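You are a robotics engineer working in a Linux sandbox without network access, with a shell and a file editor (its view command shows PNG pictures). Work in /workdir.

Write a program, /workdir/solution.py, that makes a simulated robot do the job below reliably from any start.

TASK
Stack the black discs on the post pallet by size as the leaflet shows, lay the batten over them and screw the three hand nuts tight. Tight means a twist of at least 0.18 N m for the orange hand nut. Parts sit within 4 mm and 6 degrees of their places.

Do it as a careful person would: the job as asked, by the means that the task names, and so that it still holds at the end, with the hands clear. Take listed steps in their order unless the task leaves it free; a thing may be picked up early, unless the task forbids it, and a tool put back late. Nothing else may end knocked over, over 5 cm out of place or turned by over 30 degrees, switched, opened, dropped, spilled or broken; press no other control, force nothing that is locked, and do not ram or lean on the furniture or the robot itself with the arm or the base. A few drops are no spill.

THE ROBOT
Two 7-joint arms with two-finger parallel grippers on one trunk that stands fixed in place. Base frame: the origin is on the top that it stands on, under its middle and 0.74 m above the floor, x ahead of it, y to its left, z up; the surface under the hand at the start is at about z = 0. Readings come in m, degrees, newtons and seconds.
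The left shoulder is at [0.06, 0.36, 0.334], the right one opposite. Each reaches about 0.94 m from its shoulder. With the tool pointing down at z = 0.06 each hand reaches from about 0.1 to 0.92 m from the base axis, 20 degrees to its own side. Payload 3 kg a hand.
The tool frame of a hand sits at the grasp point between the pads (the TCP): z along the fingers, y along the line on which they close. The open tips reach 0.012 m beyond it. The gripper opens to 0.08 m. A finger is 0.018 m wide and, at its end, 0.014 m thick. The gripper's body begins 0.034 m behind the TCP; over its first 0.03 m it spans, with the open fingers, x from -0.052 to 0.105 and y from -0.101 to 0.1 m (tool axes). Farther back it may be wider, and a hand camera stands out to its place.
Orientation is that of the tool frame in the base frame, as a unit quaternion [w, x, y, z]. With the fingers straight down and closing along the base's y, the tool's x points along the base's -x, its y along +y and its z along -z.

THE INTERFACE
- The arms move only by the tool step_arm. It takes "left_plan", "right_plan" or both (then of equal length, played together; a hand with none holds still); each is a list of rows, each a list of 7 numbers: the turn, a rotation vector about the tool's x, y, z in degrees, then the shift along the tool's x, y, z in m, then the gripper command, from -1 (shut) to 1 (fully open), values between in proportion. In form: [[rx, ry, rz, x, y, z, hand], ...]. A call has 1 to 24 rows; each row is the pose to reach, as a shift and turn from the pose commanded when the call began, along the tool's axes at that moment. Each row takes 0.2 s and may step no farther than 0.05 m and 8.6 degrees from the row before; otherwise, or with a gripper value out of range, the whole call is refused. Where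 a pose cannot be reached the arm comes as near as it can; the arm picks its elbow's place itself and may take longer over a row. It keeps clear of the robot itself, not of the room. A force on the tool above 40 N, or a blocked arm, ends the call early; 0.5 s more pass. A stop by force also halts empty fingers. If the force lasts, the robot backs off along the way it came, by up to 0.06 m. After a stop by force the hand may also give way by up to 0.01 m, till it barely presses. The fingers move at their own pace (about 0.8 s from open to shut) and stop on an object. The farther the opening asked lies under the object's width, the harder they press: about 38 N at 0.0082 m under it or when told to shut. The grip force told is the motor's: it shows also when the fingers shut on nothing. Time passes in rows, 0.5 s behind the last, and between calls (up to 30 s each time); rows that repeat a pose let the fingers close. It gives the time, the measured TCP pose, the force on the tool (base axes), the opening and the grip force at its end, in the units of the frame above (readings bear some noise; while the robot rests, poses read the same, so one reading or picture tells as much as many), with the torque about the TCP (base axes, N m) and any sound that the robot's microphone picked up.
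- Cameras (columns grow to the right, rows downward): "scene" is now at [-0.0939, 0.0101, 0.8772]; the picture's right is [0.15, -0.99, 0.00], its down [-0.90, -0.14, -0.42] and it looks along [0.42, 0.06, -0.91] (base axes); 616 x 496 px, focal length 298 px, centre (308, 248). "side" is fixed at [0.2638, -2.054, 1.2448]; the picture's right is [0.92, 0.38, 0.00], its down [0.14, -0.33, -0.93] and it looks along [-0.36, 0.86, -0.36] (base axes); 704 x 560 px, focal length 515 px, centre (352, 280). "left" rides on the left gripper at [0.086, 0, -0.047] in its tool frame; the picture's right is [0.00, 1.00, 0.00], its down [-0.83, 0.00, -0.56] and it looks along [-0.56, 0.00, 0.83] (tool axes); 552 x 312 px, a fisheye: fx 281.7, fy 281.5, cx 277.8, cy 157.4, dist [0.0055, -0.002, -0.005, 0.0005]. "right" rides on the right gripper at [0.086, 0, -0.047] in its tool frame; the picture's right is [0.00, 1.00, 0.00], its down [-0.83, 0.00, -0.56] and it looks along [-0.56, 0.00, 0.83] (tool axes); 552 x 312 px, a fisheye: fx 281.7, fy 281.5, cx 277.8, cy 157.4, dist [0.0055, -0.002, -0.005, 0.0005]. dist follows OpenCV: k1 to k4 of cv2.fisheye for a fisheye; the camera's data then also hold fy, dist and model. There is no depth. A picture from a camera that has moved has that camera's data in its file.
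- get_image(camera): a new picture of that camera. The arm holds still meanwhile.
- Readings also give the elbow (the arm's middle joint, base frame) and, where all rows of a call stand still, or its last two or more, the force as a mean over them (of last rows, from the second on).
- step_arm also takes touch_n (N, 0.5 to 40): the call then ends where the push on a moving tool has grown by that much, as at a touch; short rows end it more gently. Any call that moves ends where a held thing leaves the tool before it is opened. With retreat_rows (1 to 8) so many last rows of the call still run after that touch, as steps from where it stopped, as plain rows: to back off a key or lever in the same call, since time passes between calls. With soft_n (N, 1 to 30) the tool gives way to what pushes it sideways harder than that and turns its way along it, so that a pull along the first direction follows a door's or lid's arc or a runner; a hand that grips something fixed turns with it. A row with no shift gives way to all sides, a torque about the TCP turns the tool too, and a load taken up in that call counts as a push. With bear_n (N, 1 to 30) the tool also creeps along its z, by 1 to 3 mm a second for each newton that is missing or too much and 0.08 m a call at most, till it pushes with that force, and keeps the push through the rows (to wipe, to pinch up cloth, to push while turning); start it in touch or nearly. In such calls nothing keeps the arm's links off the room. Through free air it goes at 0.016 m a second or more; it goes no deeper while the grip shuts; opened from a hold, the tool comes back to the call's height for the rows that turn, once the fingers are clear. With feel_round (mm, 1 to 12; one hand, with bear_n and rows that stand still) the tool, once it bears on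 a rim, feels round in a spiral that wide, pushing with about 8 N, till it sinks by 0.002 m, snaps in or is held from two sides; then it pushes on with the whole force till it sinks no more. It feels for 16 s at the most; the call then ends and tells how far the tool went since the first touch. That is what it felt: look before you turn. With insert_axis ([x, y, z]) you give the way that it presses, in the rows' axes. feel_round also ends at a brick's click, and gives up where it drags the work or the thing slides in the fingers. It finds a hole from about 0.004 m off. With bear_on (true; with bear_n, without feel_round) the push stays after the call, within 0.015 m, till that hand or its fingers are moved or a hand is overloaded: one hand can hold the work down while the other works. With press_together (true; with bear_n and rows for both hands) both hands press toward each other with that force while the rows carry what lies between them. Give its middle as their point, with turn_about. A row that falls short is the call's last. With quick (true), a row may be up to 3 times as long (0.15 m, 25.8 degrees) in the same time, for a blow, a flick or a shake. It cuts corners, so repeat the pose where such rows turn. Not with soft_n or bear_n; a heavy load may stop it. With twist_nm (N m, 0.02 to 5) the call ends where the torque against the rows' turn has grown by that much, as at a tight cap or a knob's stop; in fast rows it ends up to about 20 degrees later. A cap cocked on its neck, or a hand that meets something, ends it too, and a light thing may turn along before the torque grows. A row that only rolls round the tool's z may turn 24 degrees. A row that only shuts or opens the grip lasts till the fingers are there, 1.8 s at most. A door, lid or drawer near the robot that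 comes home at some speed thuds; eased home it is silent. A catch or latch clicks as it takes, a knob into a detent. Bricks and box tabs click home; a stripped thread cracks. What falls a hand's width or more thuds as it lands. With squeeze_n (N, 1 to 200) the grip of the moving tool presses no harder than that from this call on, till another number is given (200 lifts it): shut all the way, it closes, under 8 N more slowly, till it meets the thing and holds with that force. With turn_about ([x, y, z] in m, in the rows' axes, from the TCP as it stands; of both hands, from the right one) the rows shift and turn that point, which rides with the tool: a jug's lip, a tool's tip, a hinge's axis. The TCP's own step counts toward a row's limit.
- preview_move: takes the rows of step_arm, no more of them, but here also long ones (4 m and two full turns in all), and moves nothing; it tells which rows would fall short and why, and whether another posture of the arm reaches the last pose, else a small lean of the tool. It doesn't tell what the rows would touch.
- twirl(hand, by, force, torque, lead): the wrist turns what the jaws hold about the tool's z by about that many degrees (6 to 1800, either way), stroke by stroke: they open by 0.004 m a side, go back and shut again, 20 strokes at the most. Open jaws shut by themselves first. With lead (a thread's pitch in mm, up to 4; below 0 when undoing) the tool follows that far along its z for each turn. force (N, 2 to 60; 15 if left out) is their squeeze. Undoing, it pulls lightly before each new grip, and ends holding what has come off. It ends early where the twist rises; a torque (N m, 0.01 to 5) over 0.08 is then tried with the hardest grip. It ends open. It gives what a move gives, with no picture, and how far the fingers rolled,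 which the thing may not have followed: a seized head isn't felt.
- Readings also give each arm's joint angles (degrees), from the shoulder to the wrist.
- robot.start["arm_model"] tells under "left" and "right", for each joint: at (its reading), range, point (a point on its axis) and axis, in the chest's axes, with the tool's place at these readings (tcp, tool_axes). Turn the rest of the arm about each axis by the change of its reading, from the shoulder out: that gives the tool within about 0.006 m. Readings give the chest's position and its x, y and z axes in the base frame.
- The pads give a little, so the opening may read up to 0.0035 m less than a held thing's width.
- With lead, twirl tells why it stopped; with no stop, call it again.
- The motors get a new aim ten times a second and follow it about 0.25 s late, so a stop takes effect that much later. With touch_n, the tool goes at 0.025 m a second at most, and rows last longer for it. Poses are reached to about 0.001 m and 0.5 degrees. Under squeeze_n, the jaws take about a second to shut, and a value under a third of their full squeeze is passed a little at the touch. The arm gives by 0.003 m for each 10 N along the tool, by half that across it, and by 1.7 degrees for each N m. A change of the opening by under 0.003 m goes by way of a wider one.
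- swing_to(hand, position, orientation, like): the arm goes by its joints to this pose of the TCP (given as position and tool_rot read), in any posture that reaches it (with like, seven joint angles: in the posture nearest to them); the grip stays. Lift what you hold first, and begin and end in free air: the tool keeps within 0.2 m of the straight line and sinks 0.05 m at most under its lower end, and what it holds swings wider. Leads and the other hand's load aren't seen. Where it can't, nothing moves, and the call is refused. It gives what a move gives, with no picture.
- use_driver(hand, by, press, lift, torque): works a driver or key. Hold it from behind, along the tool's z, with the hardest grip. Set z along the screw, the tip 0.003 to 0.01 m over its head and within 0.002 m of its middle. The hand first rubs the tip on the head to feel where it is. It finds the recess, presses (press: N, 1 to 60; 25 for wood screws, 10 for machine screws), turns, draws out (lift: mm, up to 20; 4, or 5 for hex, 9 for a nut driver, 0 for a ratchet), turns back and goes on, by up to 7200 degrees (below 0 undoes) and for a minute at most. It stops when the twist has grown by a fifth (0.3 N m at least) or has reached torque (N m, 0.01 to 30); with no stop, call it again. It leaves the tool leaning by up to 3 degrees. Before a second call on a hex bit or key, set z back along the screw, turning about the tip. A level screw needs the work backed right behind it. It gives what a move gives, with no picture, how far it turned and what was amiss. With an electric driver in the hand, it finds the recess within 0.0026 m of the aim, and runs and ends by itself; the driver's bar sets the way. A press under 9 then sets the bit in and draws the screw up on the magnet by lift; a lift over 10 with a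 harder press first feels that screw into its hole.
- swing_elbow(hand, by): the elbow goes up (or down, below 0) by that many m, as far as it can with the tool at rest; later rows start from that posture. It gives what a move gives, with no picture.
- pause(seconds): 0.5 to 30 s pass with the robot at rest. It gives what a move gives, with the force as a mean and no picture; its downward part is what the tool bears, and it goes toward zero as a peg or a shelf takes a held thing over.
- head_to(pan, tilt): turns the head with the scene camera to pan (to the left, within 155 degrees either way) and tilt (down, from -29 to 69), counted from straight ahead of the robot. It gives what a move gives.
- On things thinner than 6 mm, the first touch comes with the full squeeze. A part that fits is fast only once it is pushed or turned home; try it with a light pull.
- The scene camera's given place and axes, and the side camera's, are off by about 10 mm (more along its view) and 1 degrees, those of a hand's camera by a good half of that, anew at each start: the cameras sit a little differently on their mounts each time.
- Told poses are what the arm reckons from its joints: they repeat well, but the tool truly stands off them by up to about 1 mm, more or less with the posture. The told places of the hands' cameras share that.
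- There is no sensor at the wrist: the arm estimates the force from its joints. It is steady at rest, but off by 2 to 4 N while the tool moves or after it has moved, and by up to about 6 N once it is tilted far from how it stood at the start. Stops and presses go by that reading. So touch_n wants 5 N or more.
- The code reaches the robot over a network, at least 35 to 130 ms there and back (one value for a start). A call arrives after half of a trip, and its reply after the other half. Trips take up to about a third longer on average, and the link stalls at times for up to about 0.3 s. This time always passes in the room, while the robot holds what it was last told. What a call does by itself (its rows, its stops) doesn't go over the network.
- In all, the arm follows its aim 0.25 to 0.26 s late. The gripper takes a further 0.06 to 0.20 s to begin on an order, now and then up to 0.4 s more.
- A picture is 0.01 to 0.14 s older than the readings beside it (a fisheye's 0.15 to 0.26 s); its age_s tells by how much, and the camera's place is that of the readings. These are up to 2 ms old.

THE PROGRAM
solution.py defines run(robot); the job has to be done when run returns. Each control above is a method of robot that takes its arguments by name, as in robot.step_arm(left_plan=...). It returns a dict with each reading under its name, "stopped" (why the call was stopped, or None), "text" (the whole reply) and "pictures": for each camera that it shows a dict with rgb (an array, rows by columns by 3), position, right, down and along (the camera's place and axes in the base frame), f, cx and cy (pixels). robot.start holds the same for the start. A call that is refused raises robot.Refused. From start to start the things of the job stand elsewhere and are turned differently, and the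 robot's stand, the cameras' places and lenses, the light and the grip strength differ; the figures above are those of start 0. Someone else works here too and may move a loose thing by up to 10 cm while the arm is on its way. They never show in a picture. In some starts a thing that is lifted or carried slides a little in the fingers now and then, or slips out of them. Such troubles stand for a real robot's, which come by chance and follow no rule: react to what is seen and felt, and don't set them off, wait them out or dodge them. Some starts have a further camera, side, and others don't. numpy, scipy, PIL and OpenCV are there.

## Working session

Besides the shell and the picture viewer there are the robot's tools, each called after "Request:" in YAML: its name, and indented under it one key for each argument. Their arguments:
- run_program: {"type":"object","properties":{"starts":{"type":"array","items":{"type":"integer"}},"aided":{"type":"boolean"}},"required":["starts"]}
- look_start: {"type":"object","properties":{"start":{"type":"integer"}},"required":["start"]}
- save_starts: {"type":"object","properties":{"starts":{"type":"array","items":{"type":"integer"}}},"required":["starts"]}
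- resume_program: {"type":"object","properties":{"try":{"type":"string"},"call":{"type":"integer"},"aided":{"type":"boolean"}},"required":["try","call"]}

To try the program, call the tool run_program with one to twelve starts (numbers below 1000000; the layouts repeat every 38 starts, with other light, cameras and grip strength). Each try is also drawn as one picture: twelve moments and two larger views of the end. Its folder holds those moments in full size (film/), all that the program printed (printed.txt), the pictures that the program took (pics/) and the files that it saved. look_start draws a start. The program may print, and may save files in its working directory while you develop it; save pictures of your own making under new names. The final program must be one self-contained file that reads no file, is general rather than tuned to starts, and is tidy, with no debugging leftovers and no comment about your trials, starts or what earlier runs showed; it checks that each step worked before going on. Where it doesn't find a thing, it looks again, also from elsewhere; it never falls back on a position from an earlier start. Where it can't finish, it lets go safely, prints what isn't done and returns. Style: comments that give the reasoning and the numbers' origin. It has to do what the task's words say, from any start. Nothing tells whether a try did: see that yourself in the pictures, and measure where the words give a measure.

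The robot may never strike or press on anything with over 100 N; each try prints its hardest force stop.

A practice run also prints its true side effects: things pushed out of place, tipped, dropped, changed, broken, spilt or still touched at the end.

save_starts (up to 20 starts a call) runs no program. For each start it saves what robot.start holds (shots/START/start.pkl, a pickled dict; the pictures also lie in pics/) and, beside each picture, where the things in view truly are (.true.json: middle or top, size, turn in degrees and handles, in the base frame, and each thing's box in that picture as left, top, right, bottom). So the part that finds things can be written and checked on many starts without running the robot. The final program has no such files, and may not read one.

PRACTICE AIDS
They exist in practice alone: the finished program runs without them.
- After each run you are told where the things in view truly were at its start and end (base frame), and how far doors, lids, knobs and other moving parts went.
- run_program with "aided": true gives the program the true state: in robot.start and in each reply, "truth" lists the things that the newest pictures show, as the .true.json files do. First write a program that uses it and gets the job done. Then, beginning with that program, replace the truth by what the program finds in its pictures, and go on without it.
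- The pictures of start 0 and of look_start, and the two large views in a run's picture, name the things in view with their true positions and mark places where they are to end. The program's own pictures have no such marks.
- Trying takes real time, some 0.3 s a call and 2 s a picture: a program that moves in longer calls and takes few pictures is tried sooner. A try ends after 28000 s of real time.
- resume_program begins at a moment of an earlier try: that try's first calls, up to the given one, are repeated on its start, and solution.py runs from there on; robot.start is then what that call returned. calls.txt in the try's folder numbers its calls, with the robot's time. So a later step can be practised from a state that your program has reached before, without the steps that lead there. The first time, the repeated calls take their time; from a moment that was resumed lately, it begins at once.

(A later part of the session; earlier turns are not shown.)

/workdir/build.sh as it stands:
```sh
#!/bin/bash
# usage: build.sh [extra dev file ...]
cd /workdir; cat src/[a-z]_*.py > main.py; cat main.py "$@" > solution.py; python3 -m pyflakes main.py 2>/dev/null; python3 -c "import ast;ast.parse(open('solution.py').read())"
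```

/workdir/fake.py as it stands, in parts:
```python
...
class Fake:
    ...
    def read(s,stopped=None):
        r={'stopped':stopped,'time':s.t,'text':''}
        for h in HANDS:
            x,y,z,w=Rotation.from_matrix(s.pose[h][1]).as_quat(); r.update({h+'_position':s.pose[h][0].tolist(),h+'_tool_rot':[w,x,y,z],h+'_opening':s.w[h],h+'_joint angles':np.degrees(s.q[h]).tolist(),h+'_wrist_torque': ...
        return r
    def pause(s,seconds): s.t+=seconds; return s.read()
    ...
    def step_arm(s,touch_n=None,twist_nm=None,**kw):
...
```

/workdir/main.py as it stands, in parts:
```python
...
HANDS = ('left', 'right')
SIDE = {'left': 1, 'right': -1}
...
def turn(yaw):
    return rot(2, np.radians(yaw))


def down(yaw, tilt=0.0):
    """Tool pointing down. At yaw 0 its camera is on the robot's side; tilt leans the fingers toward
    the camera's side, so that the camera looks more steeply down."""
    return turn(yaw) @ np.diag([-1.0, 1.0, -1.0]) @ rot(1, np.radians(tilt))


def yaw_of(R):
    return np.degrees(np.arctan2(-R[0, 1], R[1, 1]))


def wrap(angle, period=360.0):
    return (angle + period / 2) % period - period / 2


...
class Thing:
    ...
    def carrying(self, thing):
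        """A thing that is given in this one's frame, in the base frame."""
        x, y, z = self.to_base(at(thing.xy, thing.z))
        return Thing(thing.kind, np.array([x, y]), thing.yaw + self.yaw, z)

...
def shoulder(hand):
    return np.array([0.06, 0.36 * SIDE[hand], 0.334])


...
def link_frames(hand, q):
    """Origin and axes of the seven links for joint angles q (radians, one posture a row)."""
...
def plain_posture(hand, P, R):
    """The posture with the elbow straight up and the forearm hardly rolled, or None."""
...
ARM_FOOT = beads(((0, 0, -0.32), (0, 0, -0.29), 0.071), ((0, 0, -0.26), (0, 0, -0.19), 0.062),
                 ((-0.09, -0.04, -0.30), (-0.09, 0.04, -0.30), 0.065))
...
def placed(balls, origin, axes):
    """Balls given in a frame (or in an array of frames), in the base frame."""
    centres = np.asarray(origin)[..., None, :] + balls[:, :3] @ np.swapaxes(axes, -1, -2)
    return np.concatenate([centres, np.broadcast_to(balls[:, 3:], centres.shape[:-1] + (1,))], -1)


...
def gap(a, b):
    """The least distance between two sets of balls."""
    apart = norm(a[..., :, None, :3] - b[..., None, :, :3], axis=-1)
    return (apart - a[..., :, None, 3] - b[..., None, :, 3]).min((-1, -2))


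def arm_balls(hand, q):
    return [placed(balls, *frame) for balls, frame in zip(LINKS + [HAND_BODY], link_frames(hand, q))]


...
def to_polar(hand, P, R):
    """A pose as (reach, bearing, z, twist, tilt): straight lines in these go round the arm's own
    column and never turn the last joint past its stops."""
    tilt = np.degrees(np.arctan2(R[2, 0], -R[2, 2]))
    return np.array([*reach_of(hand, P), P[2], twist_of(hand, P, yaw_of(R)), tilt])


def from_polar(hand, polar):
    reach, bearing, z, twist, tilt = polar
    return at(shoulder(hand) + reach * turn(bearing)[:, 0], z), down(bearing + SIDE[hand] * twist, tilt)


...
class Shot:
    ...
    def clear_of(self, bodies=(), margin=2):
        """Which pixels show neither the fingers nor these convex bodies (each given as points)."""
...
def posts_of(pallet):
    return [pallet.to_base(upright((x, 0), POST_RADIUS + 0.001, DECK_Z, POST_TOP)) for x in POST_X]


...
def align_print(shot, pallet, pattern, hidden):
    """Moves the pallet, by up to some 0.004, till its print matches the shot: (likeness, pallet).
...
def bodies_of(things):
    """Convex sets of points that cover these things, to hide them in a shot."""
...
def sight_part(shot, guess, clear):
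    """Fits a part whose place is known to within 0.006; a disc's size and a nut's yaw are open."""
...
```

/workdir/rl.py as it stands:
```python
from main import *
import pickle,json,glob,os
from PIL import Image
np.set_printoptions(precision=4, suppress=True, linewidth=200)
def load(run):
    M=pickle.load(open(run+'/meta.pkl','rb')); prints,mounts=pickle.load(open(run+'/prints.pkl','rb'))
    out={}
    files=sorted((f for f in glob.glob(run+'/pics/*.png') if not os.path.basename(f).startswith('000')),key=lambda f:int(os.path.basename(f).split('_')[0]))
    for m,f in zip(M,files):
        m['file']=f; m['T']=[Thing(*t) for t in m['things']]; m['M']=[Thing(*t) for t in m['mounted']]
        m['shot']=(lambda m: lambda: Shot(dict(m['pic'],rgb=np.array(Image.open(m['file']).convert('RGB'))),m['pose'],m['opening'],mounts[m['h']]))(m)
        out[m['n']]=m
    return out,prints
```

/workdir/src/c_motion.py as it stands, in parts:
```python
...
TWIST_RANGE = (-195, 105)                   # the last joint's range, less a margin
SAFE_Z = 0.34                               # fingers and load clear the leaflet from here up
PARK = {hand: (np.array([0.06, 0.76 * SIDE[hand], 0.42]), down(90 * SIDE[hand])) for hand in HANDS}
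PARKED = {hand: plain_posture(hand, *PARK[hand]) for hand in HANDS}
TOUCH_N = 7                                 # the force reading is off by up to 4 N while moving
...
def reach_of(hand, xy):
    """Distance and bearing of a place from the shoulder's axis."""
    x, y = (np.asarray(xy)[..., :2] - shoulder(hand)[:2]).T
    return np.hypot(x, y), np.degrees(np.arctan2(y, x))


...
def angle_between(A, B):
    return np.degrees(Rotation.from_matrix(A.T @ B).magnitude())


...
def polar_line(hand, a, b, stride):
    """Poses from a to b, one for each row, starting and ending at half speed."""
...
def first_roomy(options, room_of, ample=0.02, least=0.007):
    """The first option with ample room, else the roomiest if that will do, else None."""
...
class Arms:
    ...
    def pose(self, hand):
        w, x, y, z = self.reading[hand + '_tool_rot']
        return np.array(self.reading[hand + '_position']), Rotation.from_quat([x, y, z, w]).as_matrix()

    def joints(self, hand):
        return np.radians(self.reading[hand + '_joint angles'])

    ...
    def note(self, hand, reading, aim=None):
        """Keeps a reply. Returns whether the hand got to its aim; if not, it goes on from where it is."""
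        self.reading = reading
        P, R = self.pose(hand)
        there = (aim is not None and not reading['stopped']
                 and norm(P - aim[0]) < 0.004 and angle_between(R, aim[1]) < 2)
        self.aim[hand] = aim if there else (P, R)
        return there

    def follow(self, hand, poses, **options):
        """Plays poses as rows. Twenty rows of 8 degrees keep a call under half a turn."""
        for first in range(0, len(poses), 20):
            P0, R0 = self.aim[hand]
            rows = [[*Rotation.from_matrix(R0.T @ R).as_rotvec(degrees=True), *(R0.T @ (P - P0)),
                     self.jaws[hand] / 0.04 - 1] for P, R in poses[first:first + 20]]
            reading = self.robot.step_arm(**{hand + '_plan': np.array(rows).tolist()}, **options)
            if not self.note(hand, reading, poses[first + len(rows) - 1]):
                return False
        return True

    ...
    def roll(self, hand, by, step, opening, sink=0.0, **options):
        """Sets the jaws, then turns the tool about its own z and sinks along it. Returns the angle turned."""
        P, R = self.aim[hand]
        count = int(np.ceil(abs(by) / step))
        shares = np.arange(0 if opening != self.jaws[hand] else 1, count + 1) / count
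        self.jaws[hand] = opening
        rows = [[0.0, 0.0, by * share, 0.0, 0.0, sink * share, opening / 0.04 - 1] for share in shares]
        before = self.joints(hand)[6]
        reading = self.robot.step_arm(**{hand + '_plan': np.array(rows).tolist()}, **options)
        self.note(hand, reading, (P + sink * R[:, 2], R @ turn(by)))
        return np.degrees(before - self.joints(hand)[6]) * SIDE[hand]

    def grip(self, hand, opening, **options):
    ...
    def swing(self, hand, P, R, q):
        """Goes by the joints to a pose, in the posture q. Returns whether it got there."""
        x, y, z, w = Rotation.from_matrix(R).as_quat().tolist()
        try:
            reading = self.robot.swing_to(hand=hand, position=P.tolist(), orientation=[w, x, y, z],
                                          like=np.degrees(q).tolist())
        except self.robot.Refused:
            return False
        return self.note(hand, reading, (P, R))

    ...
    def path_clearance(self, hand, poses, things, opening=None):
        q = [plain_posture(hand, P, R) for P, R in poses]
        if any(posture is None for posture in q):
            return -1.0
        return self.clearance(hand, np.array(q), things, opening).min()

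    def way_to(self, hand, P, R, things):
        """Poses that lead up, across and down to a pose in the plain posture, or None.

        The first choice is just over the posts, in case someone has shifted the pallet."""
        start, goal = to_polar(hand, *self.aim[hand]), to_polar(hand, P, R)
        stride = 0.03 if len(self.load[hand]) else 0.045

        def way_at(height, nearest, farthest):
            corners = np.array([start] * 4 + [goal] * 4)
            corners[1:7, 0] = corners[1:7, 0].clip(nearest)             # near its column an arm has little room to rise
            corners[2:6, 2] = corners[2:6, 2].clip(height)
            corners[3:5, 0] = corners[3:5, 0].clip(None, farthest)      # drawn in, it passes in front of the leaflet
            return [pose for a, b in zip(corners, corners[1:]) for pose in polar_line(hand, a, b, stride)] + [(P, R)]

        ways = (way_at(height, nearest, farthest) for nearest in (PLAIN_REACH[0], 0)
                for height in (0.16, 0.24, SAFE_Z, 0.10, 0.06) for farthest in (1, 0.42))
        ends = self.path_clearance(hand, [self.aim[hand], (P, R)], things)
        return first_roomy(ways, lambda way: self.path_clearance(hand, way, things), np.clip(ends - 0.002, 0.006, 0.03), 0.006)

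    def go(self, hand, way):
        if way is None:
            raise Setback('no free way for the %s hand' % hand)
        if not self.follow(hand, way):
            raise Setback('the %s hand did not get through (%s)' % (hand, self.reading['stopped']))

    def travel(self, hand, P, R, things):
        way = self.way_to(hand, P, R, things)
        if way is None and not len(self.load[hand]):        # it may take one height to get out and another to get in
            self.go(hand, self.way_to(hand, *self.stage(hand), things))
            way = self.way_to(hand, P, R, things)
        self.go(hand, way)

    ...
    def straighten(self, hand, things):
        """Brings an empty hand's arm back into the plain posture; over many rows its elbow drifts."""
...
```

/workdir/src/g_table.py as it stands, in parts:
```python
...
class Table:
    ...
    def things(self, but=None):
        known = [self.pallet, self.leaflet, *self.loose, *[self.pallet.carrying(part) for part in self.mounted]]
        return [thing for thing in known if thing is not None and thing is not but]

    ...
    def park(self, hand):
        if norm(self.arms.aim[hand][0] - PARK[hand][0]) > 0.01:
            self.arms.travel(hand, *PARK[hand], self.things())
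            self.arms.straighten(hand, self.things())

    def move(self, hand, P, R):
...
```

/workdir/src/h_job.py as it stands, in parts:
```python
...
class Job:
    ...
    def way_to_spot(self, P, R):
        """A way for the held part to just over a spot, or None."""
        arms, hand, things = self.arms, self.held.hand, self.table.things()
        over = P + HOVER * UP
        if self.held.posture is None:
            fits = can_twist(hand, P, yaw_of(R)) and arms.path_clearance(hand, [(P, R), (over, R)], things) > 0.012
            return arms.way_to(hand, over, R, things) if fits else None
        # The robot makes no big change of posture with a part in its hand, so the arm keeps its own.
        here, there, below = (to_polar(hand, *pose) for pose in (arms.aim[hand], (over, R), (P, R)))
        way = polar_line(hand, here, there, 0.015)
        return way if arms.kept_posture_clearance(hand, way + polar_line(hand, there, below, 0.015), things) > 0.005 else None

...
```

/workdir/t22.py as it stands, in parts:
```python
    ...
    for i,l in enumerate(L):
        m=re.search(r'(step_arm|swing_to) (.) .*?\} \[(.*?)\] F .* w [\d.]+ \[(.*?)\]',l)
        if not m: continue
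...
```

View /workdir/v/side.png

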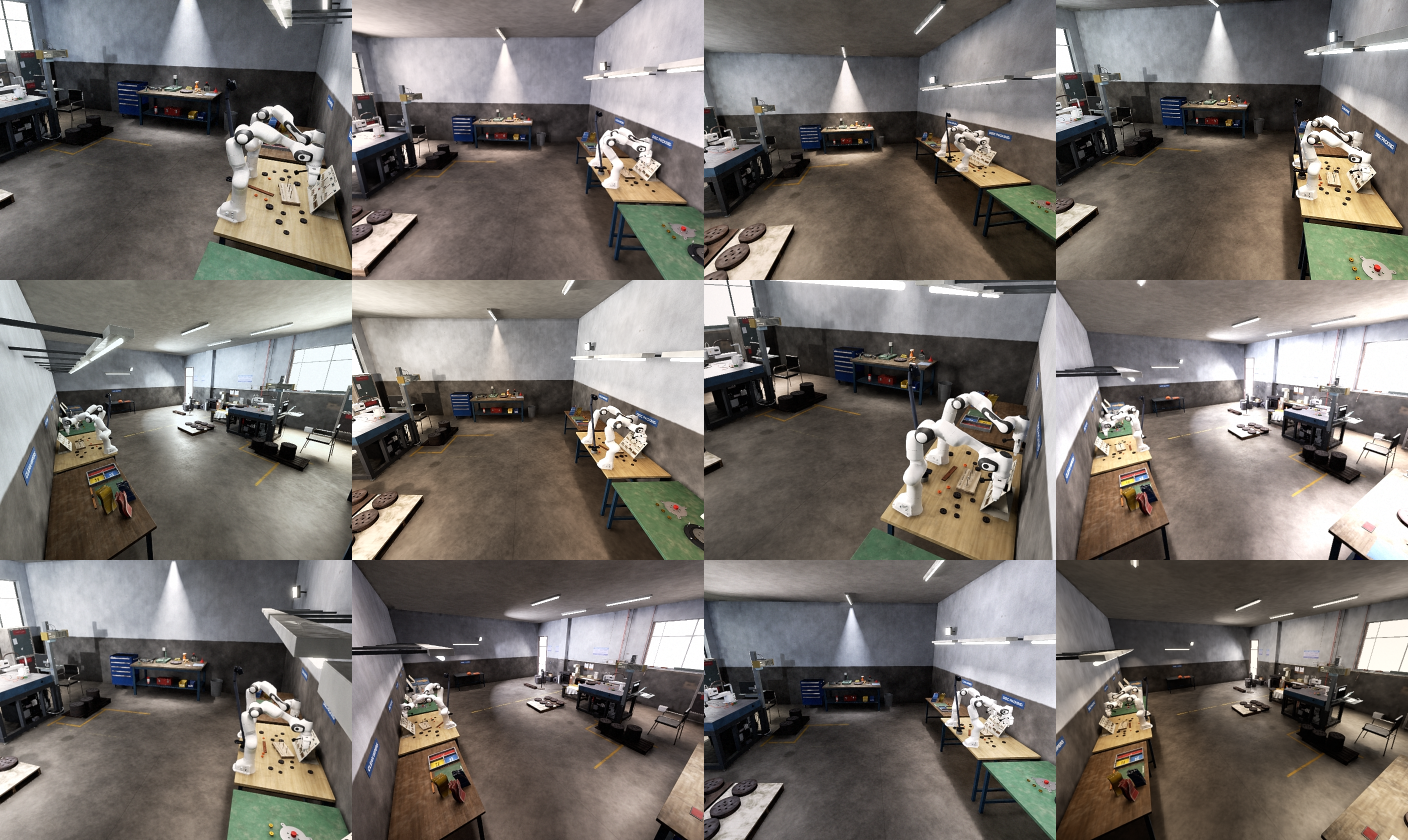

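```bash
cd /workdir
cat > t23.py <<'E'
from rl import *
def G(h,q):
    links=arm_balls(h,q); own=[placed(ARM_FOOT,shoulder(h),np.eye(3))]+links[:3]
    return ' '.join(str(np.array([gap(a,b)*1000 for b in own]).round().astype(int)) for a in links[4:])
for ok,a,b in ((1,[4,-1,11,132,150,-25,-5],[-8,20,11,159,154,-22,9]),(1,[0,-16,6,168,146,-28,16],[-10,20,14,160,151,-22,12]),
  (0,[-25,-9,-18,150,-158,-27,-177],[-30,18,-12,160,-154,-24,-187]),(0,[1,-9,1,151,142,-28,-158],[-11,19,13,160,154,-24,-172]),
  (0,[24,-11,-4,154,144,-28,18],[14,17,6,163,156,-21,5]),(0,[71,-2,-27,158,-150,-28,-173],[71,18,2,159,-152,-22,-175])):
    q=np.radians(b); P,R=link_frames('left',q)[-1]
    print(ok,to_polar('left',P,R).round(2),G('left',q),'min z on way %.3f'%link_frames('left',np.linspace(np.radians(a),q,20))[-1][0][:,2].min())
print('joint-linear deviation from polar line')
for r0,r1 in ((.32,.47),(.45,.6),(.6,.75),(.32,.54),(.54,.76),(.32,.76)):
    q=[plain_posture('left',*from_polar('left',(r,0,.16,0,0))) for r in (r0,r1)]
    z=link_frames('left',np.linspace(*q,20))[-1][0][:,2]; print(r0,r1,(z.min()-z[0]).round(4),(z.max()-z[0]).round(4))
E
python3 t23.py
```

```text
1 [   0.15   18.44    0.06 -218.32  -19.35] [154 131  97  59] [ 79  79 110 179] [ 48  63 161 310] min z on way 0.056
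1 [   0.14   19.24    0.06 -220.18  -19.59] [145 119  95  58] [ 75  76 106 178] [ 43  58 159 309] min z on way 0.056
0 [ 0.14 18.65  0.07 42.21 20.38] [192 185  95  58] [ 78  76 105 175] [ 23  28  85 246] min z on way 0.067
0 [  0.14  21.16   0.06 -41.03  21.07] [151 125  95  58] [ 75  74 105 175] [ 18  23 122 263] min z on way 0.064
0 [  0.12   6.7    0.06 134.24 -20.26] [138 115  89  56] [ 59  59  86 170] [ 21  35 140 300] min z on way 0.065
0 [   0.17 -100.79    0.06   60.58   19.72] [200 176  97  59] [ 90  84 111 180] [ 34  32  93 250] min z on way 0.065
joint-linear deviation from polar line
0.32 0.47 0.0 0.0068
0.45 0.6 -0.0 0.0038
0.6 0.75 0.0 0.0031
0.32 0.54 -0.0 0.0129
0.54 0.76 -0.0 0.007
0.32 0.76 -0.0 0.043
```

```bash
cd /workdir && sed -n '/^.* 604 /,/^.* 626 /p' runs/027_start12/log.txt | cut -c1-330| sed 's/step_arm//; s/_plan//'; grep -c feel_round runs/027*/log.txt; grep -h "stroke\|drop\|tight" runs/027_start21/out.txt | cut -c1-100 | head -60
```

```text
[1.5] 604 1257.7 swing_to l {} [0.0599 0.7602 0.4201] F [0.3, -0.6, -0.9] w 0.0621 [-91 -29   1 134   0  74   0]  
[3.2] 605 1262.4  r {'right': 20} [ 0.3653 -0.1722  0.2077] F [0.9, -2.5, 0.4] w 0.0699 [-24 -38  61 159  43  51  29]  
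[1.8] 606 1265.0  r {'right': 10} [ 0.2366 -0.058   0.0579] F [-0.9, -3.2, 1.3] w 0.0699 [-39 -29 115 157  71  28  25]  
[0.7] 607 1266.1 pause r {'seconds': 0.5} [ 0.2367 -0.0581  0.0578] F [-1.3, -3.0, 1.3] w 0.0699 [-39 -29 115 157  71  28  25]  
[1.5] 608 get_image r
[0.8] 609 1267.1  r {'right': 1} [ 0.2368 -0.0564  0.0333] F [-0.9, -2.0, 1.2] w 0.0699 [-46 -34 124 154  79  28  20]  
[1.3] 610 1268.7  r {'right': 5, 'touch_n': 7} [ 0.2366 -0.0561  0.0155] F [-0.9, -0.7, 1.1] w 0.0699 [-49 -37 128 152  84  28  16]  
[1.7] 611 1270.5  r {'right': 1, 'squeeze_n': 200} [ 0.2365 -0.0562  0.0165] F [-0.1, -0.7, 0.5] w 0.0483 [-49 -37 128 152  84  28  16]  
[1.7] 612 1271.5  r {'right': 2} [ 0.2364 -0.0559  0.0577] F [0.4, 0.1, -1.6] w 0.0483 [-40 -29 116 157  70  27  26]  
   #   seen medium d[-0.4  2.8] sw-0.6 like0.97 view1.00 w 0.0483
[5.3] 613 1275.3  r {'right': 16} [0.277  0.2005 0.1882] F [0.6, -1.7, -1.2] w 0.0483 [-53 -40 115 112  43  57  41]  
[1.6] 614 1276.5 pause r {'seconds': 0.5} [0.2768 0.2004 0.1881] F [0.4, -2.1, -0.8] w 0.0483 [-53 -40 115 112  43  57  41]  
[1.7] 615 get_image r
   #   locate r 0.98 shift [-0.1 -0.3] 0.0 yaw -90.1
   #   slide -1.9 medium d[3.5 0.3] sw0.6 like1.00 view0.35
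[2.4] 616 1278.5  r {'right': 5} [0.2739 0.1997 0.1467] F [-0.1, -1.5, 1.3] w 0.0483 [-55 -43 119 113  47  54  39]  
[1.0] 617 1279.3  r {'right': 1} [0.2768 0.2003 0.1469] F [-1.0, -1.2, -0.4] w 0.0483 [-56 -43 120 113  47  54  39]  
[2.7] 618 1281.8  r {'right': 9, 'touch_n': 7} [0.2768 0.1997 0.1315] F [1.3, -1.3, 0.7] w 0.0483 [-57 -44 121 113  49  52  38]  
[5.0] 619 1284.4  r {'right': 10, 'touch_n': 7} [0.2764 0.2001 0.0913] F [-1.4, -1.1, 0.6] w 0.0483 [-60 -48 125 112  53  50  36]  
[1.2] 620 1285.4  r {'right': 1} [0.2765 0.2001 0.0914] F [-0.9, -1.0, 1.0] w 0.0624 [-60 -48 125 112  53  50  36]  
[1.0] 621 1286.9  r {'right': 4} [0.2768 0.2004 0.1888] F [0.2, -1.1, -1.6] w 0.0624 [-53 -39 115 113  43  57  41]  
[2.0] 622 1290.2 swing_to r {} [0.3064 0.1284 0.3143] F [-0.9, 1.2, 0.4] w 0.0624 [-48  -8 100 121  42  66  40]  
[1.2] 623 1292.0 swing_to r {} [0.3657 0.0226 0.2828] F [-0.1, 0.6, 0.8] w 0.0624 [-21 -11  66 130  26  61  -2]  
[1.6] 624 1293.8 swing_to r {} [ 0.4009 -0.0782  0.2993] F [-0.2, 0.2, 1.0] w 0.0624 [  3 -18  35 139  14  58 -47]  
[1.7] 625 1295.7 swing_to r {} [ 0.4068 -0.1606  0.3005] F [0.5, 1.0, -0.2] w 0.0624 [ 30 -24   0 148   0  56 -90]  
[2.7] 626 1299.7  r {'right': 17} [0.2798 0.1998 0.19  ] F [0.8, -1.4, 0.4] w 0.0624 [ 50  20  20 115  -9  46  75]  
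runs/027_start0/log.txt:0
runs/027_start12/log.txt:0
runs/027_start21/log.txt:0
runs/027_start26/log.txt:0
runs/027_start5/log.txt:0
runs/027_start9/log.txt:0
497 865   stroke l 72 total 1922 T -0.15 None
498 865   drop -0.03
501 865   stroke l 71 total 1993 T -0.19 None
502 865   drop -0.04
505 865   stroke l 72 total 2065 T -0.17 None
506 865   drop -0.09
509 865   stroke l 72 total 2137 T -0.17 None
510 865   drop -0.01
513 865   stroke l 56 total 2192 T -0.23 stopped in row 10 (left hand): the torque grew by the amoun
514 865   drop -0.10
517 865   stroke l 0 total 2193 T -0.14 stopped in row 2 (left hand): the torque grew by the amount 
518 865   drop -0.04
521 865   stroke l 1 total 2194 T -0.44 stopped in row 2 (left hand): the torque grew by the amount 
522 865   drop -0.28
523 865 tight the nut on the large post 2194
545 974   stroke l 70 total 1913 T -0.14 None
546 974   drop -0.01
549 974   stroke l 70 total 1983 T -0.3 None
550 974   drop -0.12
553 974   stroke l 70 total 2053 T -0.1 None
554 974   drop 0.07
557 974   stroke l 70 total 2122 T 0.14 None
558 974   drop 0.34
559 974 tight the nut on the medium post 2122
566 1063 PRINT tighten the nut on the small post: the hand was stopped while turning
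578 1088 PRINT tighten the nut on the small post: the hand was stopped while turning
590 1112 PRINT tighten the nut on the small post: the hand was stopped while turning
607 1148 PRINT tighten the nut on the small post: the hand was stopped while turning
627 1180   stroke r 68 total 1891 T -0.25 None
628 1180   drop -0.01
631 1180   stroke r 68 total 1959 T -0.33 None
632 1180   drop -0.01
635 1180   stroke r 68 total 2027 T 0.08 None
636 1180   drop 0.10
639 1180   stroke r 33 total 2060 T -0.17 stopped in row 8 (right hand): the torque grew by the amou
640 1180   drop -0.16
643 1180   stroke r 6 total 2066 T -0.31 stopped in row 4 (right hand): the torque grew by the amoun
644 1180   drop -0.22
647 1180   stroke r 6 total 2072 T -0.45 stopped in row 3 (right hand): the torque grew by the amoun
648 1180   drop -0.29
650 1180 tight the nut on the small post 2072
659 1263   stroke r 21 total 2215 T -0.45 stopped in row 6 (right hand): the torque grew by the amou
660 1263   drop -0.50
662 1263 tight the nut on the large post 2215
671 1290   stroke r 11 total 2133 T -0.04 stopped in row 3 (right hand): the torque grew by the amou
672 1290   drop 0.02
675 1290   stroke r 14 total 2146 T -0.37 stopped in row 7 (right hand): the torque grew by the amou
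676 1290   drop -0.27
677 1290 tight the nut on the medium post 2146
```

```bash
cd /workdir && sed -n '/^.* 504 /,/^.* 523 /p;/^.* 552 /,/^.* 558 /p;/^.* 634 /,/^.* 677 /p' runs/027_start21/log.txt | grep -v "pause\|get_image\|swing\|locate" | sed 's/step_arm//; s/_plan//; s/\[[0-9.]*\] //; s/stopped in row/STOP/; s/(.*torque grew.*//; s/.*# *right joints.*\(\[.*\]\)$/   T \1/; s/.*# *left joints.*\(\[.*\]\)$/   T \1/' | grep -v "stroke\|^   T" | sed 's/\[ *0\.4.*\] F/F/' | cut -c1-130; grep -h -A1 twirl runs/019*/log.txt runs/020*/log.txt | cut -c1-420 | tail -8
```

```text
504 937.4  l {'left': 1, 'squeeze_n': 200} F [0.1, 0.6, -1.4] w 0.0295 [ 18   3   8 153  -1  24  96]  
505 941.1  l {'left': 12, 'twist_nm': 0.28} F [1.4, 0.1, 0.2] w 0.0295 [ 15   3  11 153  -2  24  24]  
506 942.9  l {'left': 1} F [2.0, -0.5, 0.5] w 0.0418 [ 15   3  11 153  -2  24  24]  
   #   drop -0.09
507 945.3  l {'left': 9} F [1.2, -0.1, -1.2] w 0.0418 [ 18   3   8 153  -1  24  96]  
508 947.0  l {'left': 1, 'squeeze_n': 200} F [2.0, -0.2, -0.9] w 0.0295 [ 18   3   8 153  -1  24  96]  
509 950.0  l {'left': 12, 'twist_nm': 0.28} F [1.1, 0.7, -1.7] w 0.0295 [ 14   3  12 153  -1  24  24]  
510 951.1  l {'left': 1} F [1.1, 0.9, -1.8] w 0.0418 [ 14   3  12 153  -1  24  24]  
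   #   drop -0.01
511 953.5  l {'left': 9} F [0.2, 0.1, -1.7] w 0.0418 [ 18   3   8 153  -1  24  96]  
512 954.7  l {'left': 1, 'squeeze_n': 200} F [0.1, 0.2, -1.3] w 0.0292 [ 18   3   8 153  -1  24  96]  
513 958.0  l {'left': 12, 'twist_nm': 0.28} F [0.7, 1.5, -0.2] w 0.0292 [ 15   3  11 153  -1  24  40] STOP 10 
514 959.5  l {'left': 1} F [0.8, 0.7, 0.0] w 0.0421 [ 15   3  11 153  -1  24  40]  
   #   drop -0.10
515 961.7  l {'left': 8} F [0.7, 0.5, -1.0] w 0.0421 [ 18   3   8 153  -1  24  97]  
516 962.9  l {'left': 1, 'squeeze_n': 200} F [-0.3, 0.9, 0.7] w 0.0292 [ 18   3   8 153  -1  24  97]  
517 963.8  l {'left': 12, 'twist_nm': 0.28} F [1.9, -0.2, -1.3] w 0.0292 [ 18   3   8 153  -1  24  96] STOP 2 
518 965.2  l {'left': 1} F [1.8, 0.1, -0.8] w 0.0421 [ 18   3   8 153  -1  24  96]  
   #   drop -0.04
519 966.0  l {'left': 1} F [1.5, 0.1, -0.5] w 0.0421 [ 18   3   8 153  -1  24  96]  
520 966.9  l {'left': 1, 'squeeze_n': 200} F [3.8, -0.7, -0.4] w 0.0292 [ 18   3   8 153  -1  24  96]  
521 967.8  l {'left': 12, 'twist_nm': 0.28} F [2.9, -0.2, -0.4] w 0.0292 [ 18   3   8 153  -1  24  95] STOP 2 
522 968.8  l {'left': 1} F [1.9, 0.3, -0.2] w 0.0421 [ 18   3   8 153  -1  24  95]  
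   #   drop -0.28
523 970.0  l {'left': 3} F [-0.1, 0.5, -2.2] w 0.0421 [ 18  -8   9 152   2  36  93]  
552 1047.2  l {'left': 1, 'squeeze_n': 200} F [-2.6, 2.9, -0.4] w 0.0295 [ 30   9   6 144  -2  27  97]  
553 1050.2  l {'left': 12, 'twist_nm': 0.28} F [4.1, -1.7, -0.7] w 0.0295 [ 22   9  14 144  -5  27  27]  
554 1051.2  l {'left': 1} F [1.8, 0.3, -1.2] w 0.0418 [ 22   9  14 144  -5  27  28]  
   #   drop 0.07
555 1053.6  l {'left': 9} F [2.4, 0.6, 0.1] w 0.0418 [ 30   9   6 144  -2  27  97]  
556 1054.8  l {'left': 1, 'squeeze_n': 200} F [1.9, 0.8, 0.6] w 0.0292 [ 30   9   6 144  -2  27  97]  
557 1057.8  l {'left': 12, 'twist_nm': 0.28} F [0.7, -2.9, -0.8] w 0.0292 [ 22   9  14 144  -5  27  27]  
558 1058.8  l {'left': 1} F [1.0, 0.1, -1.2] w 0.0421 [ 22   9  14 144  -5  27  27]  
634 1228.5  r {'right': 1, 'squeeze_n': 200} F [0.8, -1.2, 1.2] w 0.0292 [  10   16   32  136  -16   31 -173]  
635 1231.5  r {'right': 12, 'twist_nm': 0.28} F [0.5, -1.3, -0.7] w 0.0292 [  21   14   22  137  -11   30 -106]  
636 1232.7  r {'right': 1} F [-0.2, -1.2, -0.5] w 0.0421 [  21   14   22  137  -11   30 -106]  
   #   drop 0.10
637 1235.1  r {'right': 9} F [0.4, -1.7, 0.2] w 0.0421 [   8   16   33  136  -18   31 -172]  
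638 1236.6  r {'right': 1, 'squeeze_n': 200} F [0.9, -1.3, 0.3] w 0.0299 [   8   16   33  137  -18   31 -172]  
639 1239.4  r {'right': 12, 'twist_nm': 0.28} F [-0.6, -1.3, 3.2] w 0.0292 [  13   15   28  137  -14   30 -139] STOP 8 
640 1240.9  r {'right': 1} F [1.2, -0.6, 1.6] w 0.0421 [  13   15   28  137  -14   30 -139]  
   #   drop -0.16
641 1242.5  r {'right': 5} F [-0.4, -2.2, 0.0] w 0.0421 [   7   17   34  136  -18   31 -172]  
642 1244.0  r {'right': 1, 'squeeze_n': 200} F [-2.0, -1.6, 0.6] w 0.0292 [   7   17   34  136  -18   31 -172]  
643 1245.3  r {'right': 12, 'twist_nm': 0.28} F [1.1, -0.4, 0.4] w 0.0292 [   8   16   34  136  -18   31 -166] STOP 4 
644 1246.3  r {'right': 1} F [1.0, -1.1, 0.7] w 0.0421 [   8   16   34  136  -18   31 -167]  
   #   drop -0.22
645 1247.0  r {'right': 1} F [0.5, -1.3, 0.9] w 0.0421 [   7   17   35  136  -18   31 -173]  
646 1248.0  r {'right': 1, 'squeeze_n': 200} F [0.2, -1.2, 2.1] w 0.0295 [   7   17   35  136  -18   31 -173]  
647 1249.4  r {'right': 12, 'twist_nm': 0.28} F [0.6, -1.1, 0.5] w 0.0292 [   8   16   34  136  -18   31 -167] STOP 3 
648 1250.9  r {'right': 1} F [-0.4, -1.3, 0.3] w 0.0421 [   8   16   34  136  -18   31 -167]  
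   #   drop -0.29
649 1252.8  r {'right': 3} F [0.7, -1.4, 0.1] w 0.0421 [   3    6   40  136   -6   39 -176]  
   # tight the nut on the small post 2072
651 1259.3  r {'right': 20} F [1.9, -1.5, 0.0] w 0.0421 [ 59  20  -8 115   4  46 -23]  
652 1262.1  r {'right': 11} F [1.1, -1.6, 0.6] w 0.0421 [ 71  28 -18 103  11  51  50]  
655 1268.1  r {'right': 20} F [0.5, -2.3, 1.1] w 0.0421 [ 49  28   7 104  -4  48 -93]  
656 1271.7  r {'right': 15} F [1.7, -1.2, 0.4] w 0.0421 [  36   32   22  104  -16   47 -175]  
657 1273.7  r {'right': 7, 'touch_n': 7} F [0.9, -1.2, 2.0] w 0.0421 [  36   35   21  104  -17   44 -174]  
658 1275.4  r {'right': 1, 'squeeze_n': 200} F [0.3, 0.6, 1.9] w 0.0295 [  36   35   21  104  -17   44 -174]  
659 1277.6  r {'right': 12, 'twist_nm': 0.28} F [0.9, -1.4, 1.4] w 0.0292 [  40   34   16  104  -13   44 -153] STOP 6 
660 1279.1  r {'right': 1} F [0.3, -2.1, 1.0] w 0.0421 [  40   34   16  104  -13   44 -153]  
   #   drop -0.50
661 1280.3  r {'right': 3} F [0.3, -1.6, 0.1] w 0.0421 [  39   28   18  103  -11   51 -155]  
   # tight the nut on the large post 2215
663 1286.2  r {'right': 20} F [-0.7, -1.6, 0.3] w 0.0421 [ 76  20 -25 116  11  46 -20]  
664 1288.8  r {'right': 10} F [0.7, -1.4, 0.1] w 0.0421 [ 85  18 -36 121  16  45  41]  
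667 1294.9  r {'right': 20} F [2.0, -2.7, 1.1] w 0.0421 [  62   17  -12  122    6   41 -106]  
668 1298.3  r {'right': 14} F [1.3, -0.4, -0.2] w 0.0421 [  53   19   -3  122    1   39 -186]  
669 1300.3  r {'right': 7, 'touch_n': 7} F [0.9, -1.9, 1.0] w 0.0421 [  52   22   -2  122    1   35 -186]  
670 1301.8  r {'right': 1, 'squeeze_n': 200} F [2.3, -0.9, 1.5] w 0.0295 [  52   22   -2  122    1   35 -186]  
671 1303.0  r {'right': 12, 'twist_nm': 0.28} F [-0.1, -1.5, 0.3] w 0.0292 [  53   22   -3  122    2   35 -175] STOP 3 
672 1304.0  r {'right': 1} F [0.3, -2.3, 0.6] w 0.0421 [  53   22   -3  122    2   35 -175]  
   #   drop 0.02
673 1305.0  r {'right': 2} F [0.8, -1.4, 0.5] w 0.0421 [  51   22   -1  122    0   35 -186]  
674 1306.7  r {'right': 1, 'squeeze_n': 200} F [1.7, -0.2, 0.3] w 0.0295 [  51   22   -1  122    0   35 -186]  
675 1308.9  r {'right': 12, 'twist_nm': 0.28} F [1.1, -1.1, 0.6] w 0.0292 [  52   22   -2  122    2   35 -172] STOP 7 
676 1309.9  r {'right': 1} F [0.7, -0.7, 0.5] w 0.0421 [  52   22   -2  122    2   35 -172]  
   #   drop -0.27
677 1311.1  r {'right': 3} F [0.6, -0.8, 1.2] w 0.0421 [  51   15   -2  122    1   44 -172]  
[202.3] 3 727.0 twirl r {'by': 720, 'force': 15, 'torque': 0.25, 'lead': 1.25} [0.4181 0.0988 0.1271] F [-0.1, -0.9, -1.6] w 0.0472 [ 62  23  -9 120   4  38  43]  
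   # fingers rolled: 720.0 | strokes: 6 [0.12, -0.1, -0.11]
--
[205.5] 5 781.8 twirl r {'by': 720, 'force': 15, 'torque': 0.25, 'lead': 1.25} [0.4178 0.0981 0.1261] F [1.0, -0.2, -0.8] w 0.0464 [ 62  24  -9 120   4  39  43]  
   # fingers rolled: 720.0 | strokes: 6 [-0.08, 0.14, -0.03]
--
[54.2] 7 797.2 twirl r {'by': 720, 'force': 15, 'torque': 0.25, 'lead': 1.25} [0.4182 0.0982 0.1259] F [0.2, 0.5, -1.1] w 0.0452 [ 55  23  -3 119   1  39  20] the twist at the wrist rose to the torque asked for 
   # fingers rolled: 27.0 | strokes: 2 | stopped: the twist at the wrist rose to the torque asked for [-0.1, 0.06, -0.05]
```

```bash
cd /workdir && for d in runs/02[1-5]*_start0; do echo $d $(wc -l < $d/printed.txt); done; cut -c1-120 runs/022_start0/printed.txt | head -50; sed -n '/^def run/,$p' runs/022_start0/solution.py | tail -30
```

```text
runs/021_start0 0
runs/022_start0 0
runs/024_start0 11
runs/025_start0 0
def run(robot):
    robot=Logged(robot); h='right'; a=Arms(robot); a.jaws[h]=0.04
    def roll(by,dz,step=24,**kw):
        n=int(np.ceil(abs(by)/step)); P0,R0=a.aim[h]
        rows=[[0,0,by*k/n,0,0,dz*k/n,a.jaws[h]/0.04-1] for k in range(1,n+1)]
        r=robot.step_arm(**{h+'_plan':rows},**kw); return a.note(h,r,(P0-[0,0,dz],turn(-by)@R0))
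    def tr(t): return [(x['yaw']) for x in t if ('nut' in x['name'] or 'pallet' in x['name']) and x['centre'][2]>0.05]
    robot.get_image(camera=h)
    roll(-180,0); a.grip(h,0,squeeze_n=200); robot.say('shut',a.reading[h+'_wrist_torque'])
    for i in range(22):
        roll(4,0,step=4); r=a.reading; t=tr(r['truth'])
        robot.say('Q',i,'yaw',round(yaw_of(a.pose(h)[1]),1),'T',r[h+'_wrist_torque'][2],'w',r[h+'_opening'],t,t[1]-t[0])
    a.grip(h,0.04); robot.say('Q',a.reading[h+'_wrist_torque'],tr(robot.get_image(camera=h)['truth']))
```

```bash
cd /workdir && grep "Q\|shut" runs/022_start0/log.txt | cut -c1-90; grep "# " runs/021_start0/log.txt | tail -22 | cut -c1-130
```

```text
   # shut [0.14, -0.08, -0.18]
   # Q 0 yaw 128.2 T -0.15 w 0.0296 [-82.0, 156.0] 238.0
   # Q 1 yaw 124.5 T -0.12 w 0.0296 [-82.0, 152.0] 234.0
   # Q 2 yaw 120.5 T -0.16 w 0.0296 [-82.0, 149.0] 231.0
   # Q 3 yaw 116.2 T -0.01 w 0.0296 [-82.0, 144.0] 226.0
   # Q 4 yaw 112.5 T 0.06 w 0.0296 [-82.0, 141.0] 223.0
   # Q 5 yaw 108.6 T 0.29 w 0.0296 [-82.0, 137.0] 219.0
   # Q 6 yaw 104.8 T 0.19 w 0.0296 [-82.0, 133.0] 215.0
   # Q 7 yaw 100.7 T 0.17 w 0.0296 [-82.0, 129.0] 211.0
   # Q 8 yaw 96.6 T -0.03 w 0.0296 [-82.0, 127.0] 209.0
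   # Q 9 yaw 92.4 T 0.09 w 0.0296 [-82.0, 126.0] 208.0
   # Q 10 yaw 88.5 T 0.17 w 0.0293 [-82.0, 126.0] 208.0
   # Q 11 yaw 84.3 T -0.07 w 0.0289 [-82.0, 126.0] 208.0
   # Q 12 yaw 80.9 T 0.13 w 0.0289 [-82.0, 126.0] 208.0
   # Q 13 yaw 76.9 T 0.11 w 0.0289 [-82.0, 123.0] 205.0
   # Q 14 yaw 72.9 T 0.44 w 0.0289 [-82.0, 119.0] 201.0
   # Q 15 yaw 69.1 T 0.22 w 0.0289 [-82.0, 116.0] 198.0
   # Q 16 yaw 65.3 T 0.47 w 0.0289 [-82.0, 113.0] 195.0
   # Q 17 yaw 60.9 T 0.47 w 0.0293 [-82.0, 110.0] 192.0
   # Q 18 yaw 57.0 T 0.39 w 0.0293 [-82.0, 109.0] 191.0
   # Q 19 yaw 53.0 T 0.19 w 0.0296 [-82.0, 109.0] 191.0
   # Q 20 yaw 48.8 T 0.24 w 0.0296 [-82.0, 109.0] 191.0
   # Q 21 yaw 44.6 T 0.07 w 0.0296 [-82.0, 109.0] 191.0
   # Q [-0.1, -0.05, -0.12] [-82.0, 109.0]
   # open [-0.21, 0.02, 0.0]
   # shut [-0.06, 0.19, -0.04]
   # 0 yaw 65.0 T [-0.23, 0.13, 0.29] w 0.0293 37.7
   # 1 yaw 57.2 T [-0.19, -0.18, 0.35] w 0.0293 37.6
   # [([0.419, 0.099, 0.062], -92.0), ([0.419, 0.099, 0.114], 104.0)]
   # 2 yaw 48.9 T [0.02, 0.34, 0.49] w 0.0293 38.4
   # 3 yaw 40.7 T [0.29, 0.05, 0.33] w 0.0296 37.9
   # [([0.418, 0.099, 0.062], -93.0), ([0.418, 0.099, 0.114], 98.0)]
   # 4 yaw 32.5 T [-0.28, 0.25, 0.06] w 0.0296 37.8
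   # 5 yaw 24.4 T [0.07, 0.38, 0.06] w 0.0293 37.7
   # [([0.418, 0.099, 0.062], -93.0), ([0.418, 0.099, 0.114], 98.0)]
   # 6 yaw 17.1 T [-0.08, 0.2, 0.54] w 0.0293 38.4
   # 7 yaw 8.6 T [-0.21, 0.17, 0.39] w 0.0296 38.1
   # [([0.418, 0.099, 0.062], -93.0), ([0.418, 0.099, 0.114], 97.0)]
   # 8 yaw 0.7 T [-0.04, 0.17, 0.07] w 0.0296 38.4
   # 9 yaw -7.2 T [0.06, 0.03, 0.24] w 0.0293 37.9
   # [([0.418, 0.099, 0.062], -93.0), ([0.418, 0.099, 0.114], 97.0)]
   # 10 yaw -15.1 T [-0.21, 0.01, 0.36] w 0.0296 38.5
   # 11 yaw -23.2 T [0.44, 0.01, 0.25] w 0.0296 37.9
   # [([0.418, 0.099, 0.062], -93.0), ([0.418, 0.099, 0.114], 96.0)]
   # [0.16, -0.05, -0.08]
   # [([0.418, 0.099, 0.062], -93.0), ([0.418, 0.099, 0.114], 96.0)]
```

```bash
cd /workdir && cat > t24.py <<'E'
from rl import *
for s in (21,5):
    M,prints=load('runs/027_start%d'%s)
    for n in sorted(M):
        m=M[n]
        if len(m['M'])<14 or abs(m['pose'][0][2]-0.19)>0.005 or m['opening']<0.035: continue
        sh=m['shot'](); pal=m['T'][0]
        _,pal=align_print(sh,pal,prints[m['h']],lambda p: posts_of(p)+bodies_of([p.carrying(x) for x in m['M']]))
        seat=min(m['M'][13:],key=lambda x: norm(pal.carrying(x).xy-m['pose'][0][:2]))
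        part=pal.carrying(seat)
        if norm(part.xy-m['pose'][0][:2])>0.02: continue
        t=[o for o in m['truth'] if 'nut' in o['name'] and norm(np.array(o['centre'][:2])-part.xy)<0.01]
        r=sight_part(sh,part,sh.clear_of(posts_of(pal)))
        print(s,n,m['h'][0],seat.xy[0],'z %.4f'%seat.z,t and (t[0]['centre'][2],t[0]['yaw']),'fit d',((r.part.xy-part.xy)*1000).round(1),'like %.2f view %.2f sw %.1f'%(r.likeness,r.in_view,r.swell*1000),'yawerr %.1f'%wrap(r.part.yaw-t[0]['yaw'],60) if t else '',m['file'][-16:])
E
python3 t24.py
```

```text
21 479 l -0.095 z 0.1130 (0.121, 91.0) fit d [-1.6  0.3] like 0.92 view 0.86 sw 0.5 yawerr 1.5 ics/528_left.png
21 526 l 0.0 z 0.1130 [] fit d [-1.5  0.2] like 0.77 view 0.86 sw 0.5  ics/577_left.png
21 562 l 0.095 z 0.1130 (0.121, -117.0) fit d [-1.4  0.6] like 0.73 view 0.88 sw 0.5 yawerr 1.4 ics/615_left.png
21 575 l 0.095 z 0.1121 (0.12, -36.0) fit d [-1.5  0.3] like 0.86 view 0.89 sw 0.6 yawerr -0.4 ics/628_left.png
21 587 l 0.095 z 0.1112 (0.119, 44.0) fit d [-1.5  0.5] like 0.74 view 0.86 sw 0.6 yawerr 0.3 ics/640_left.png
21 603 r 0.095 z 0.1103 (0.118, 124.0) fit d [-1.1  0. ] like 0.78 view 0.88 sw 0.5 yawerr 1.0 cs/657_right.png
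21 616 r 0.095 z 0.1094 (0.117, -156.0) fit d [-1.2  0.1] like 0.92 view 0.88 sw 0.5 yawerr -0.6 cs/671_right.png
21 654 r -0.095 z 0.1060 (0.114, 53.0) fit d [-1.4 -0.1] like 0.77 view 0.86 sw 0.4 yawerr -0.7 cs/710_right.png
21 666 r 0.0 z 0.1060 [] fit d [-1.2  0. ] like 0.87 view 0.88 sw 0.4  cs/722_right.png
5 884 l -0.095 z 0.1130 (0.121, 50.0) fit d [-1.   0.1] like 0.79 view 0.88 sw 0.2 yawerr -4.3 ics/952_left.png
5 968 l 0.0 z 0.1130 (0.121, 36.0) fit d [-1.  -0.2] like 0.92 view 0.88 sw 0.4 yawerr 0.6 cs/1037_left.png
5 979 l 0.0 z 0.1121 (0.12, 117.0) fit d [-1.1  0.2] like 0.71 view 0.86 sw 0.4 yawerr -0.3 cs/1049_left.png
5 989 l 0.0 z 0.1112 (0.119, -164.0) fit d [-1.3  0.1] like 0.79 view 0.88 sw 0.4 yawerr 0.7 cs/1059_left.png
5 1003 r 0.0 z 0.1103 (0.118, -84.0) fit d [-1.  -0.2] like 0.83 view 0.88 sw 0.4 yawerr -0.3 s/1073_right.png
5 1014 r 0.0 z 0.1094 (0.118, -5.0) fit d [-1.2  0. ] like 0.69 view 0.86 sw 0.5 yawerr 1.5 s/1084_right.png
5 1031 l 0.0 z 0.1085 (0.117, 79.0) fit d [-1.4  0.1] like 0.79 view 0.88 sw 0.4 yawerr 0.1 cs/1102_left.png
5 1044 l 0.0 z 0.1076 (0.116, 159.0) fit d [-1. -0.] like 0.84 view 0.88 sw 0.5 yawerr 0.8 cs/1115_left.png
```

```bash
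cd /workdir
python3 - <<'E'
def sub(f,a,b):
    s=open(f).read(); assert s.count(a)==1,(f,a,s.count(a)); open(f,'w').write(s.replace(a,b))
f='src/c_motion.py'
sub(f,'''PARK = {hand: (np.array([0.06, 0.76 * SIDE[hand], 0.42]), down(90 * SIDE[hand])) for hand in HANDS}
''','''# Parked outward and back, an arm turns the narrow side of its shoulder to the other one.
PARK = {hand: (np.array([-0.34, 0.76 * SIDE[hand], 0.42]), down(135 * SIDE[hand])) for hand in HANDS}
''')
sub(f,'''SAFE_Z = 0.34 ''','''CARRY_Z = 0.16                              # fingers and load clear the posts from here up
SAFE_Z = 0.34 ''')
sub(f,'''        self.reading = reading
        P, R = self.pose(hand)
        there = (aim is not None and not reading['stopped']
                 and norm(P - aim[0]) < 0.004 and angle_between(R, aim[1]) < 2)
        self.aim[hand] = aim if there else (P, R)
        return there
''','''        def within(length, angle):
            P, R = self.pose(hand)
            return aim is not None and not reading['stopped'] and norm(P - aim[0]) < length and angle_between(R, aim[1]) < angle

        self.reading = reading
        if aim is not None and not reading['stopped'] and not within(0.0025, 1.5):
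            self.reading = self.robot.pause(seconds=0.5)            # after fast rows the arm lags
        self.aim[hand] = aim if within(0.0025, 1.5) else self.pose(hand)
        return within(0.004, 2)
''')
sub(f,'''        before = self.joints(hand)[6]
        reading = self.robot.step_arm(**{hand + '_plan': np.array(rows).tolist()}, **options)
        self.note(hand, reading, (P + sink * R[:, 2], R @ turn(by)))
        return np.degrees(before - self.joints(hand)[6]) * SIDE[hand]
''','''        reading = self.robot.step_arm(**{hand + '_plan': np.array(rows).tolist()}, **options)
        self.note(hand, reading, (P + sink * R[:, 2], R @ turn(by)))
        return by + wrap(yaw_of(R) - yaw_of(self.pose(hand)[1]) - by)
''')
sub(f,'''Returns whether it got there."""
        x, y, z, w''','''Returns whether it got there; None if the robot will not."""
        x, y, z, w''')
sub(f,'''        except self.robot.Refused:
            return False
''','''        except self.robot.Refused:
            return None
''')
sub(f,'''        """Poses that lead up, across and down to a pose in the plain posture, or None.
''','''        """Three runs of poses that lead up, across and down to a pose in the plain posture, or None.
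''')
sub(f,'''            return [pose for a, b in zip(corners, corners[1:]) for pose in polar_line(hand, a, b, stride)] + [(P, R)]
''','''            legs = [polar_line(hand, a, b, stride) for a, b in zip(corners, corners[1:])]
            return sum(legs[:3], []), legs[3], sum(legs[4:], [])
''')
sub(f,'for height in (0.16, 0.24,','for height in (CARRY_Z, 0.24,')
sub(f,'''        return first_roomy(ways, lambda way: self.path_clearance(hand, way, things), np.clip(ends - 0.002, 0.006, 0.03), 0.006)
''','''        return first_roomy(ways, lambda way: self.path_clearance(hand, sum(way, [(P, R)]), things),
                           np.clip(ends - 0.002, 0.006, 0.03), 0.006)

    def cross(self, hand, poses):
        """Goes along a line in polar terms. Over rows the robot would let the elbow drift, so the arm swings:
        in pieces that are so short that it keeps within 0.01 of the line."""
        (near, first), (far, last) = reach_of(hand, self.aim[hand][0]), reach_of(hand, poses[-1][0])
        for piece in np.array_split(np.arange(len(poses)), 1 + int(max(abs(last - first) / 80, abs(far - near) / 0.2))):
            P, R = poses[piece[-1]]
            there = self.swing(hand, P, R, plain_posture(hand, P, R))
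            if there is None:                # rows are let nearer to the robot itself than swings
                there = self.follow(hand, [poses[i] for i in piece])
            if not there:
                return False
        return True
''')
sub(f,'''        if not self.follow(hand, way):
            raise''','''        up, across, down = way
        if not (self.follow(hand, up + across + down) if len(across) < 4 else
                self.follow(hand, up) and self.cross(hand, across) and self.follow(hand, down)):
            raise''')
sub('src/h_job.py',"return way if arms.kept_posture","return (way, [], []) if arms.kept_posture")
sub('src/g_table.py','''            self.arms.travel(hand, *PARK[hand], self.things())
            self.arms.straighten(hand, self.things())
''','''            self.arms.travel(hand, *PARK[hand], self.things())
''')
E
sed -i 's/up, across, down = way/up, across, onto = way/; s/up + across + down) if/up + across + onto) if/; s/and self.follow(hand, down)):/and self.follow(hand, onto)):/' src/c_motion.py
./build.sh; python3 - <<'E'
from rl import *
for r0,r1 in ((.32,.52),(.56,.76),(.4,.6)):
  for tilt in (0,15,25):
    a,b=np.array([r0,0,.16,-120,tilt]),np.array([r1,80,.16,60,0])
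    q=[plain_posture('left',*from_polar('left',x)) for x in (a,b)]
    if q[0] is None or q[1] is None: continue
    P=link_frames('left',np.linspace(*q,21))[-1][0]; L=np.array([from_polar('left',a+(b-a)*t)[0] for t in np.linspace(0,1,201)])
    print(r0,r1,tilt,norm(P[:,None,:2]-L[:,:2],axis=-1).min(1).max().round(3),(P[:,2]-.16).min().round(3),(P[:,2]-.16).max().round(3))
E
```

```text
0.32 0.52 0 0.003 -0.0 0.011
0.32 0.52 15 0.002 -0.0 0.012
0.32 0.52 25 0.002 -0.0 0.012
0.56 0.76 0 0.017 -0.0 0.006
0.56 0.76 15 0.017 -0.0 0.006
0.56 0.76 25 0.017 -0.0 0.008
0.4 0.6 0 0.005 -0.0 0.008
0.4 0.6 15 0.004 -0.0 0.008
0.4 0.6 25 0.004 -0.0 0.009
```

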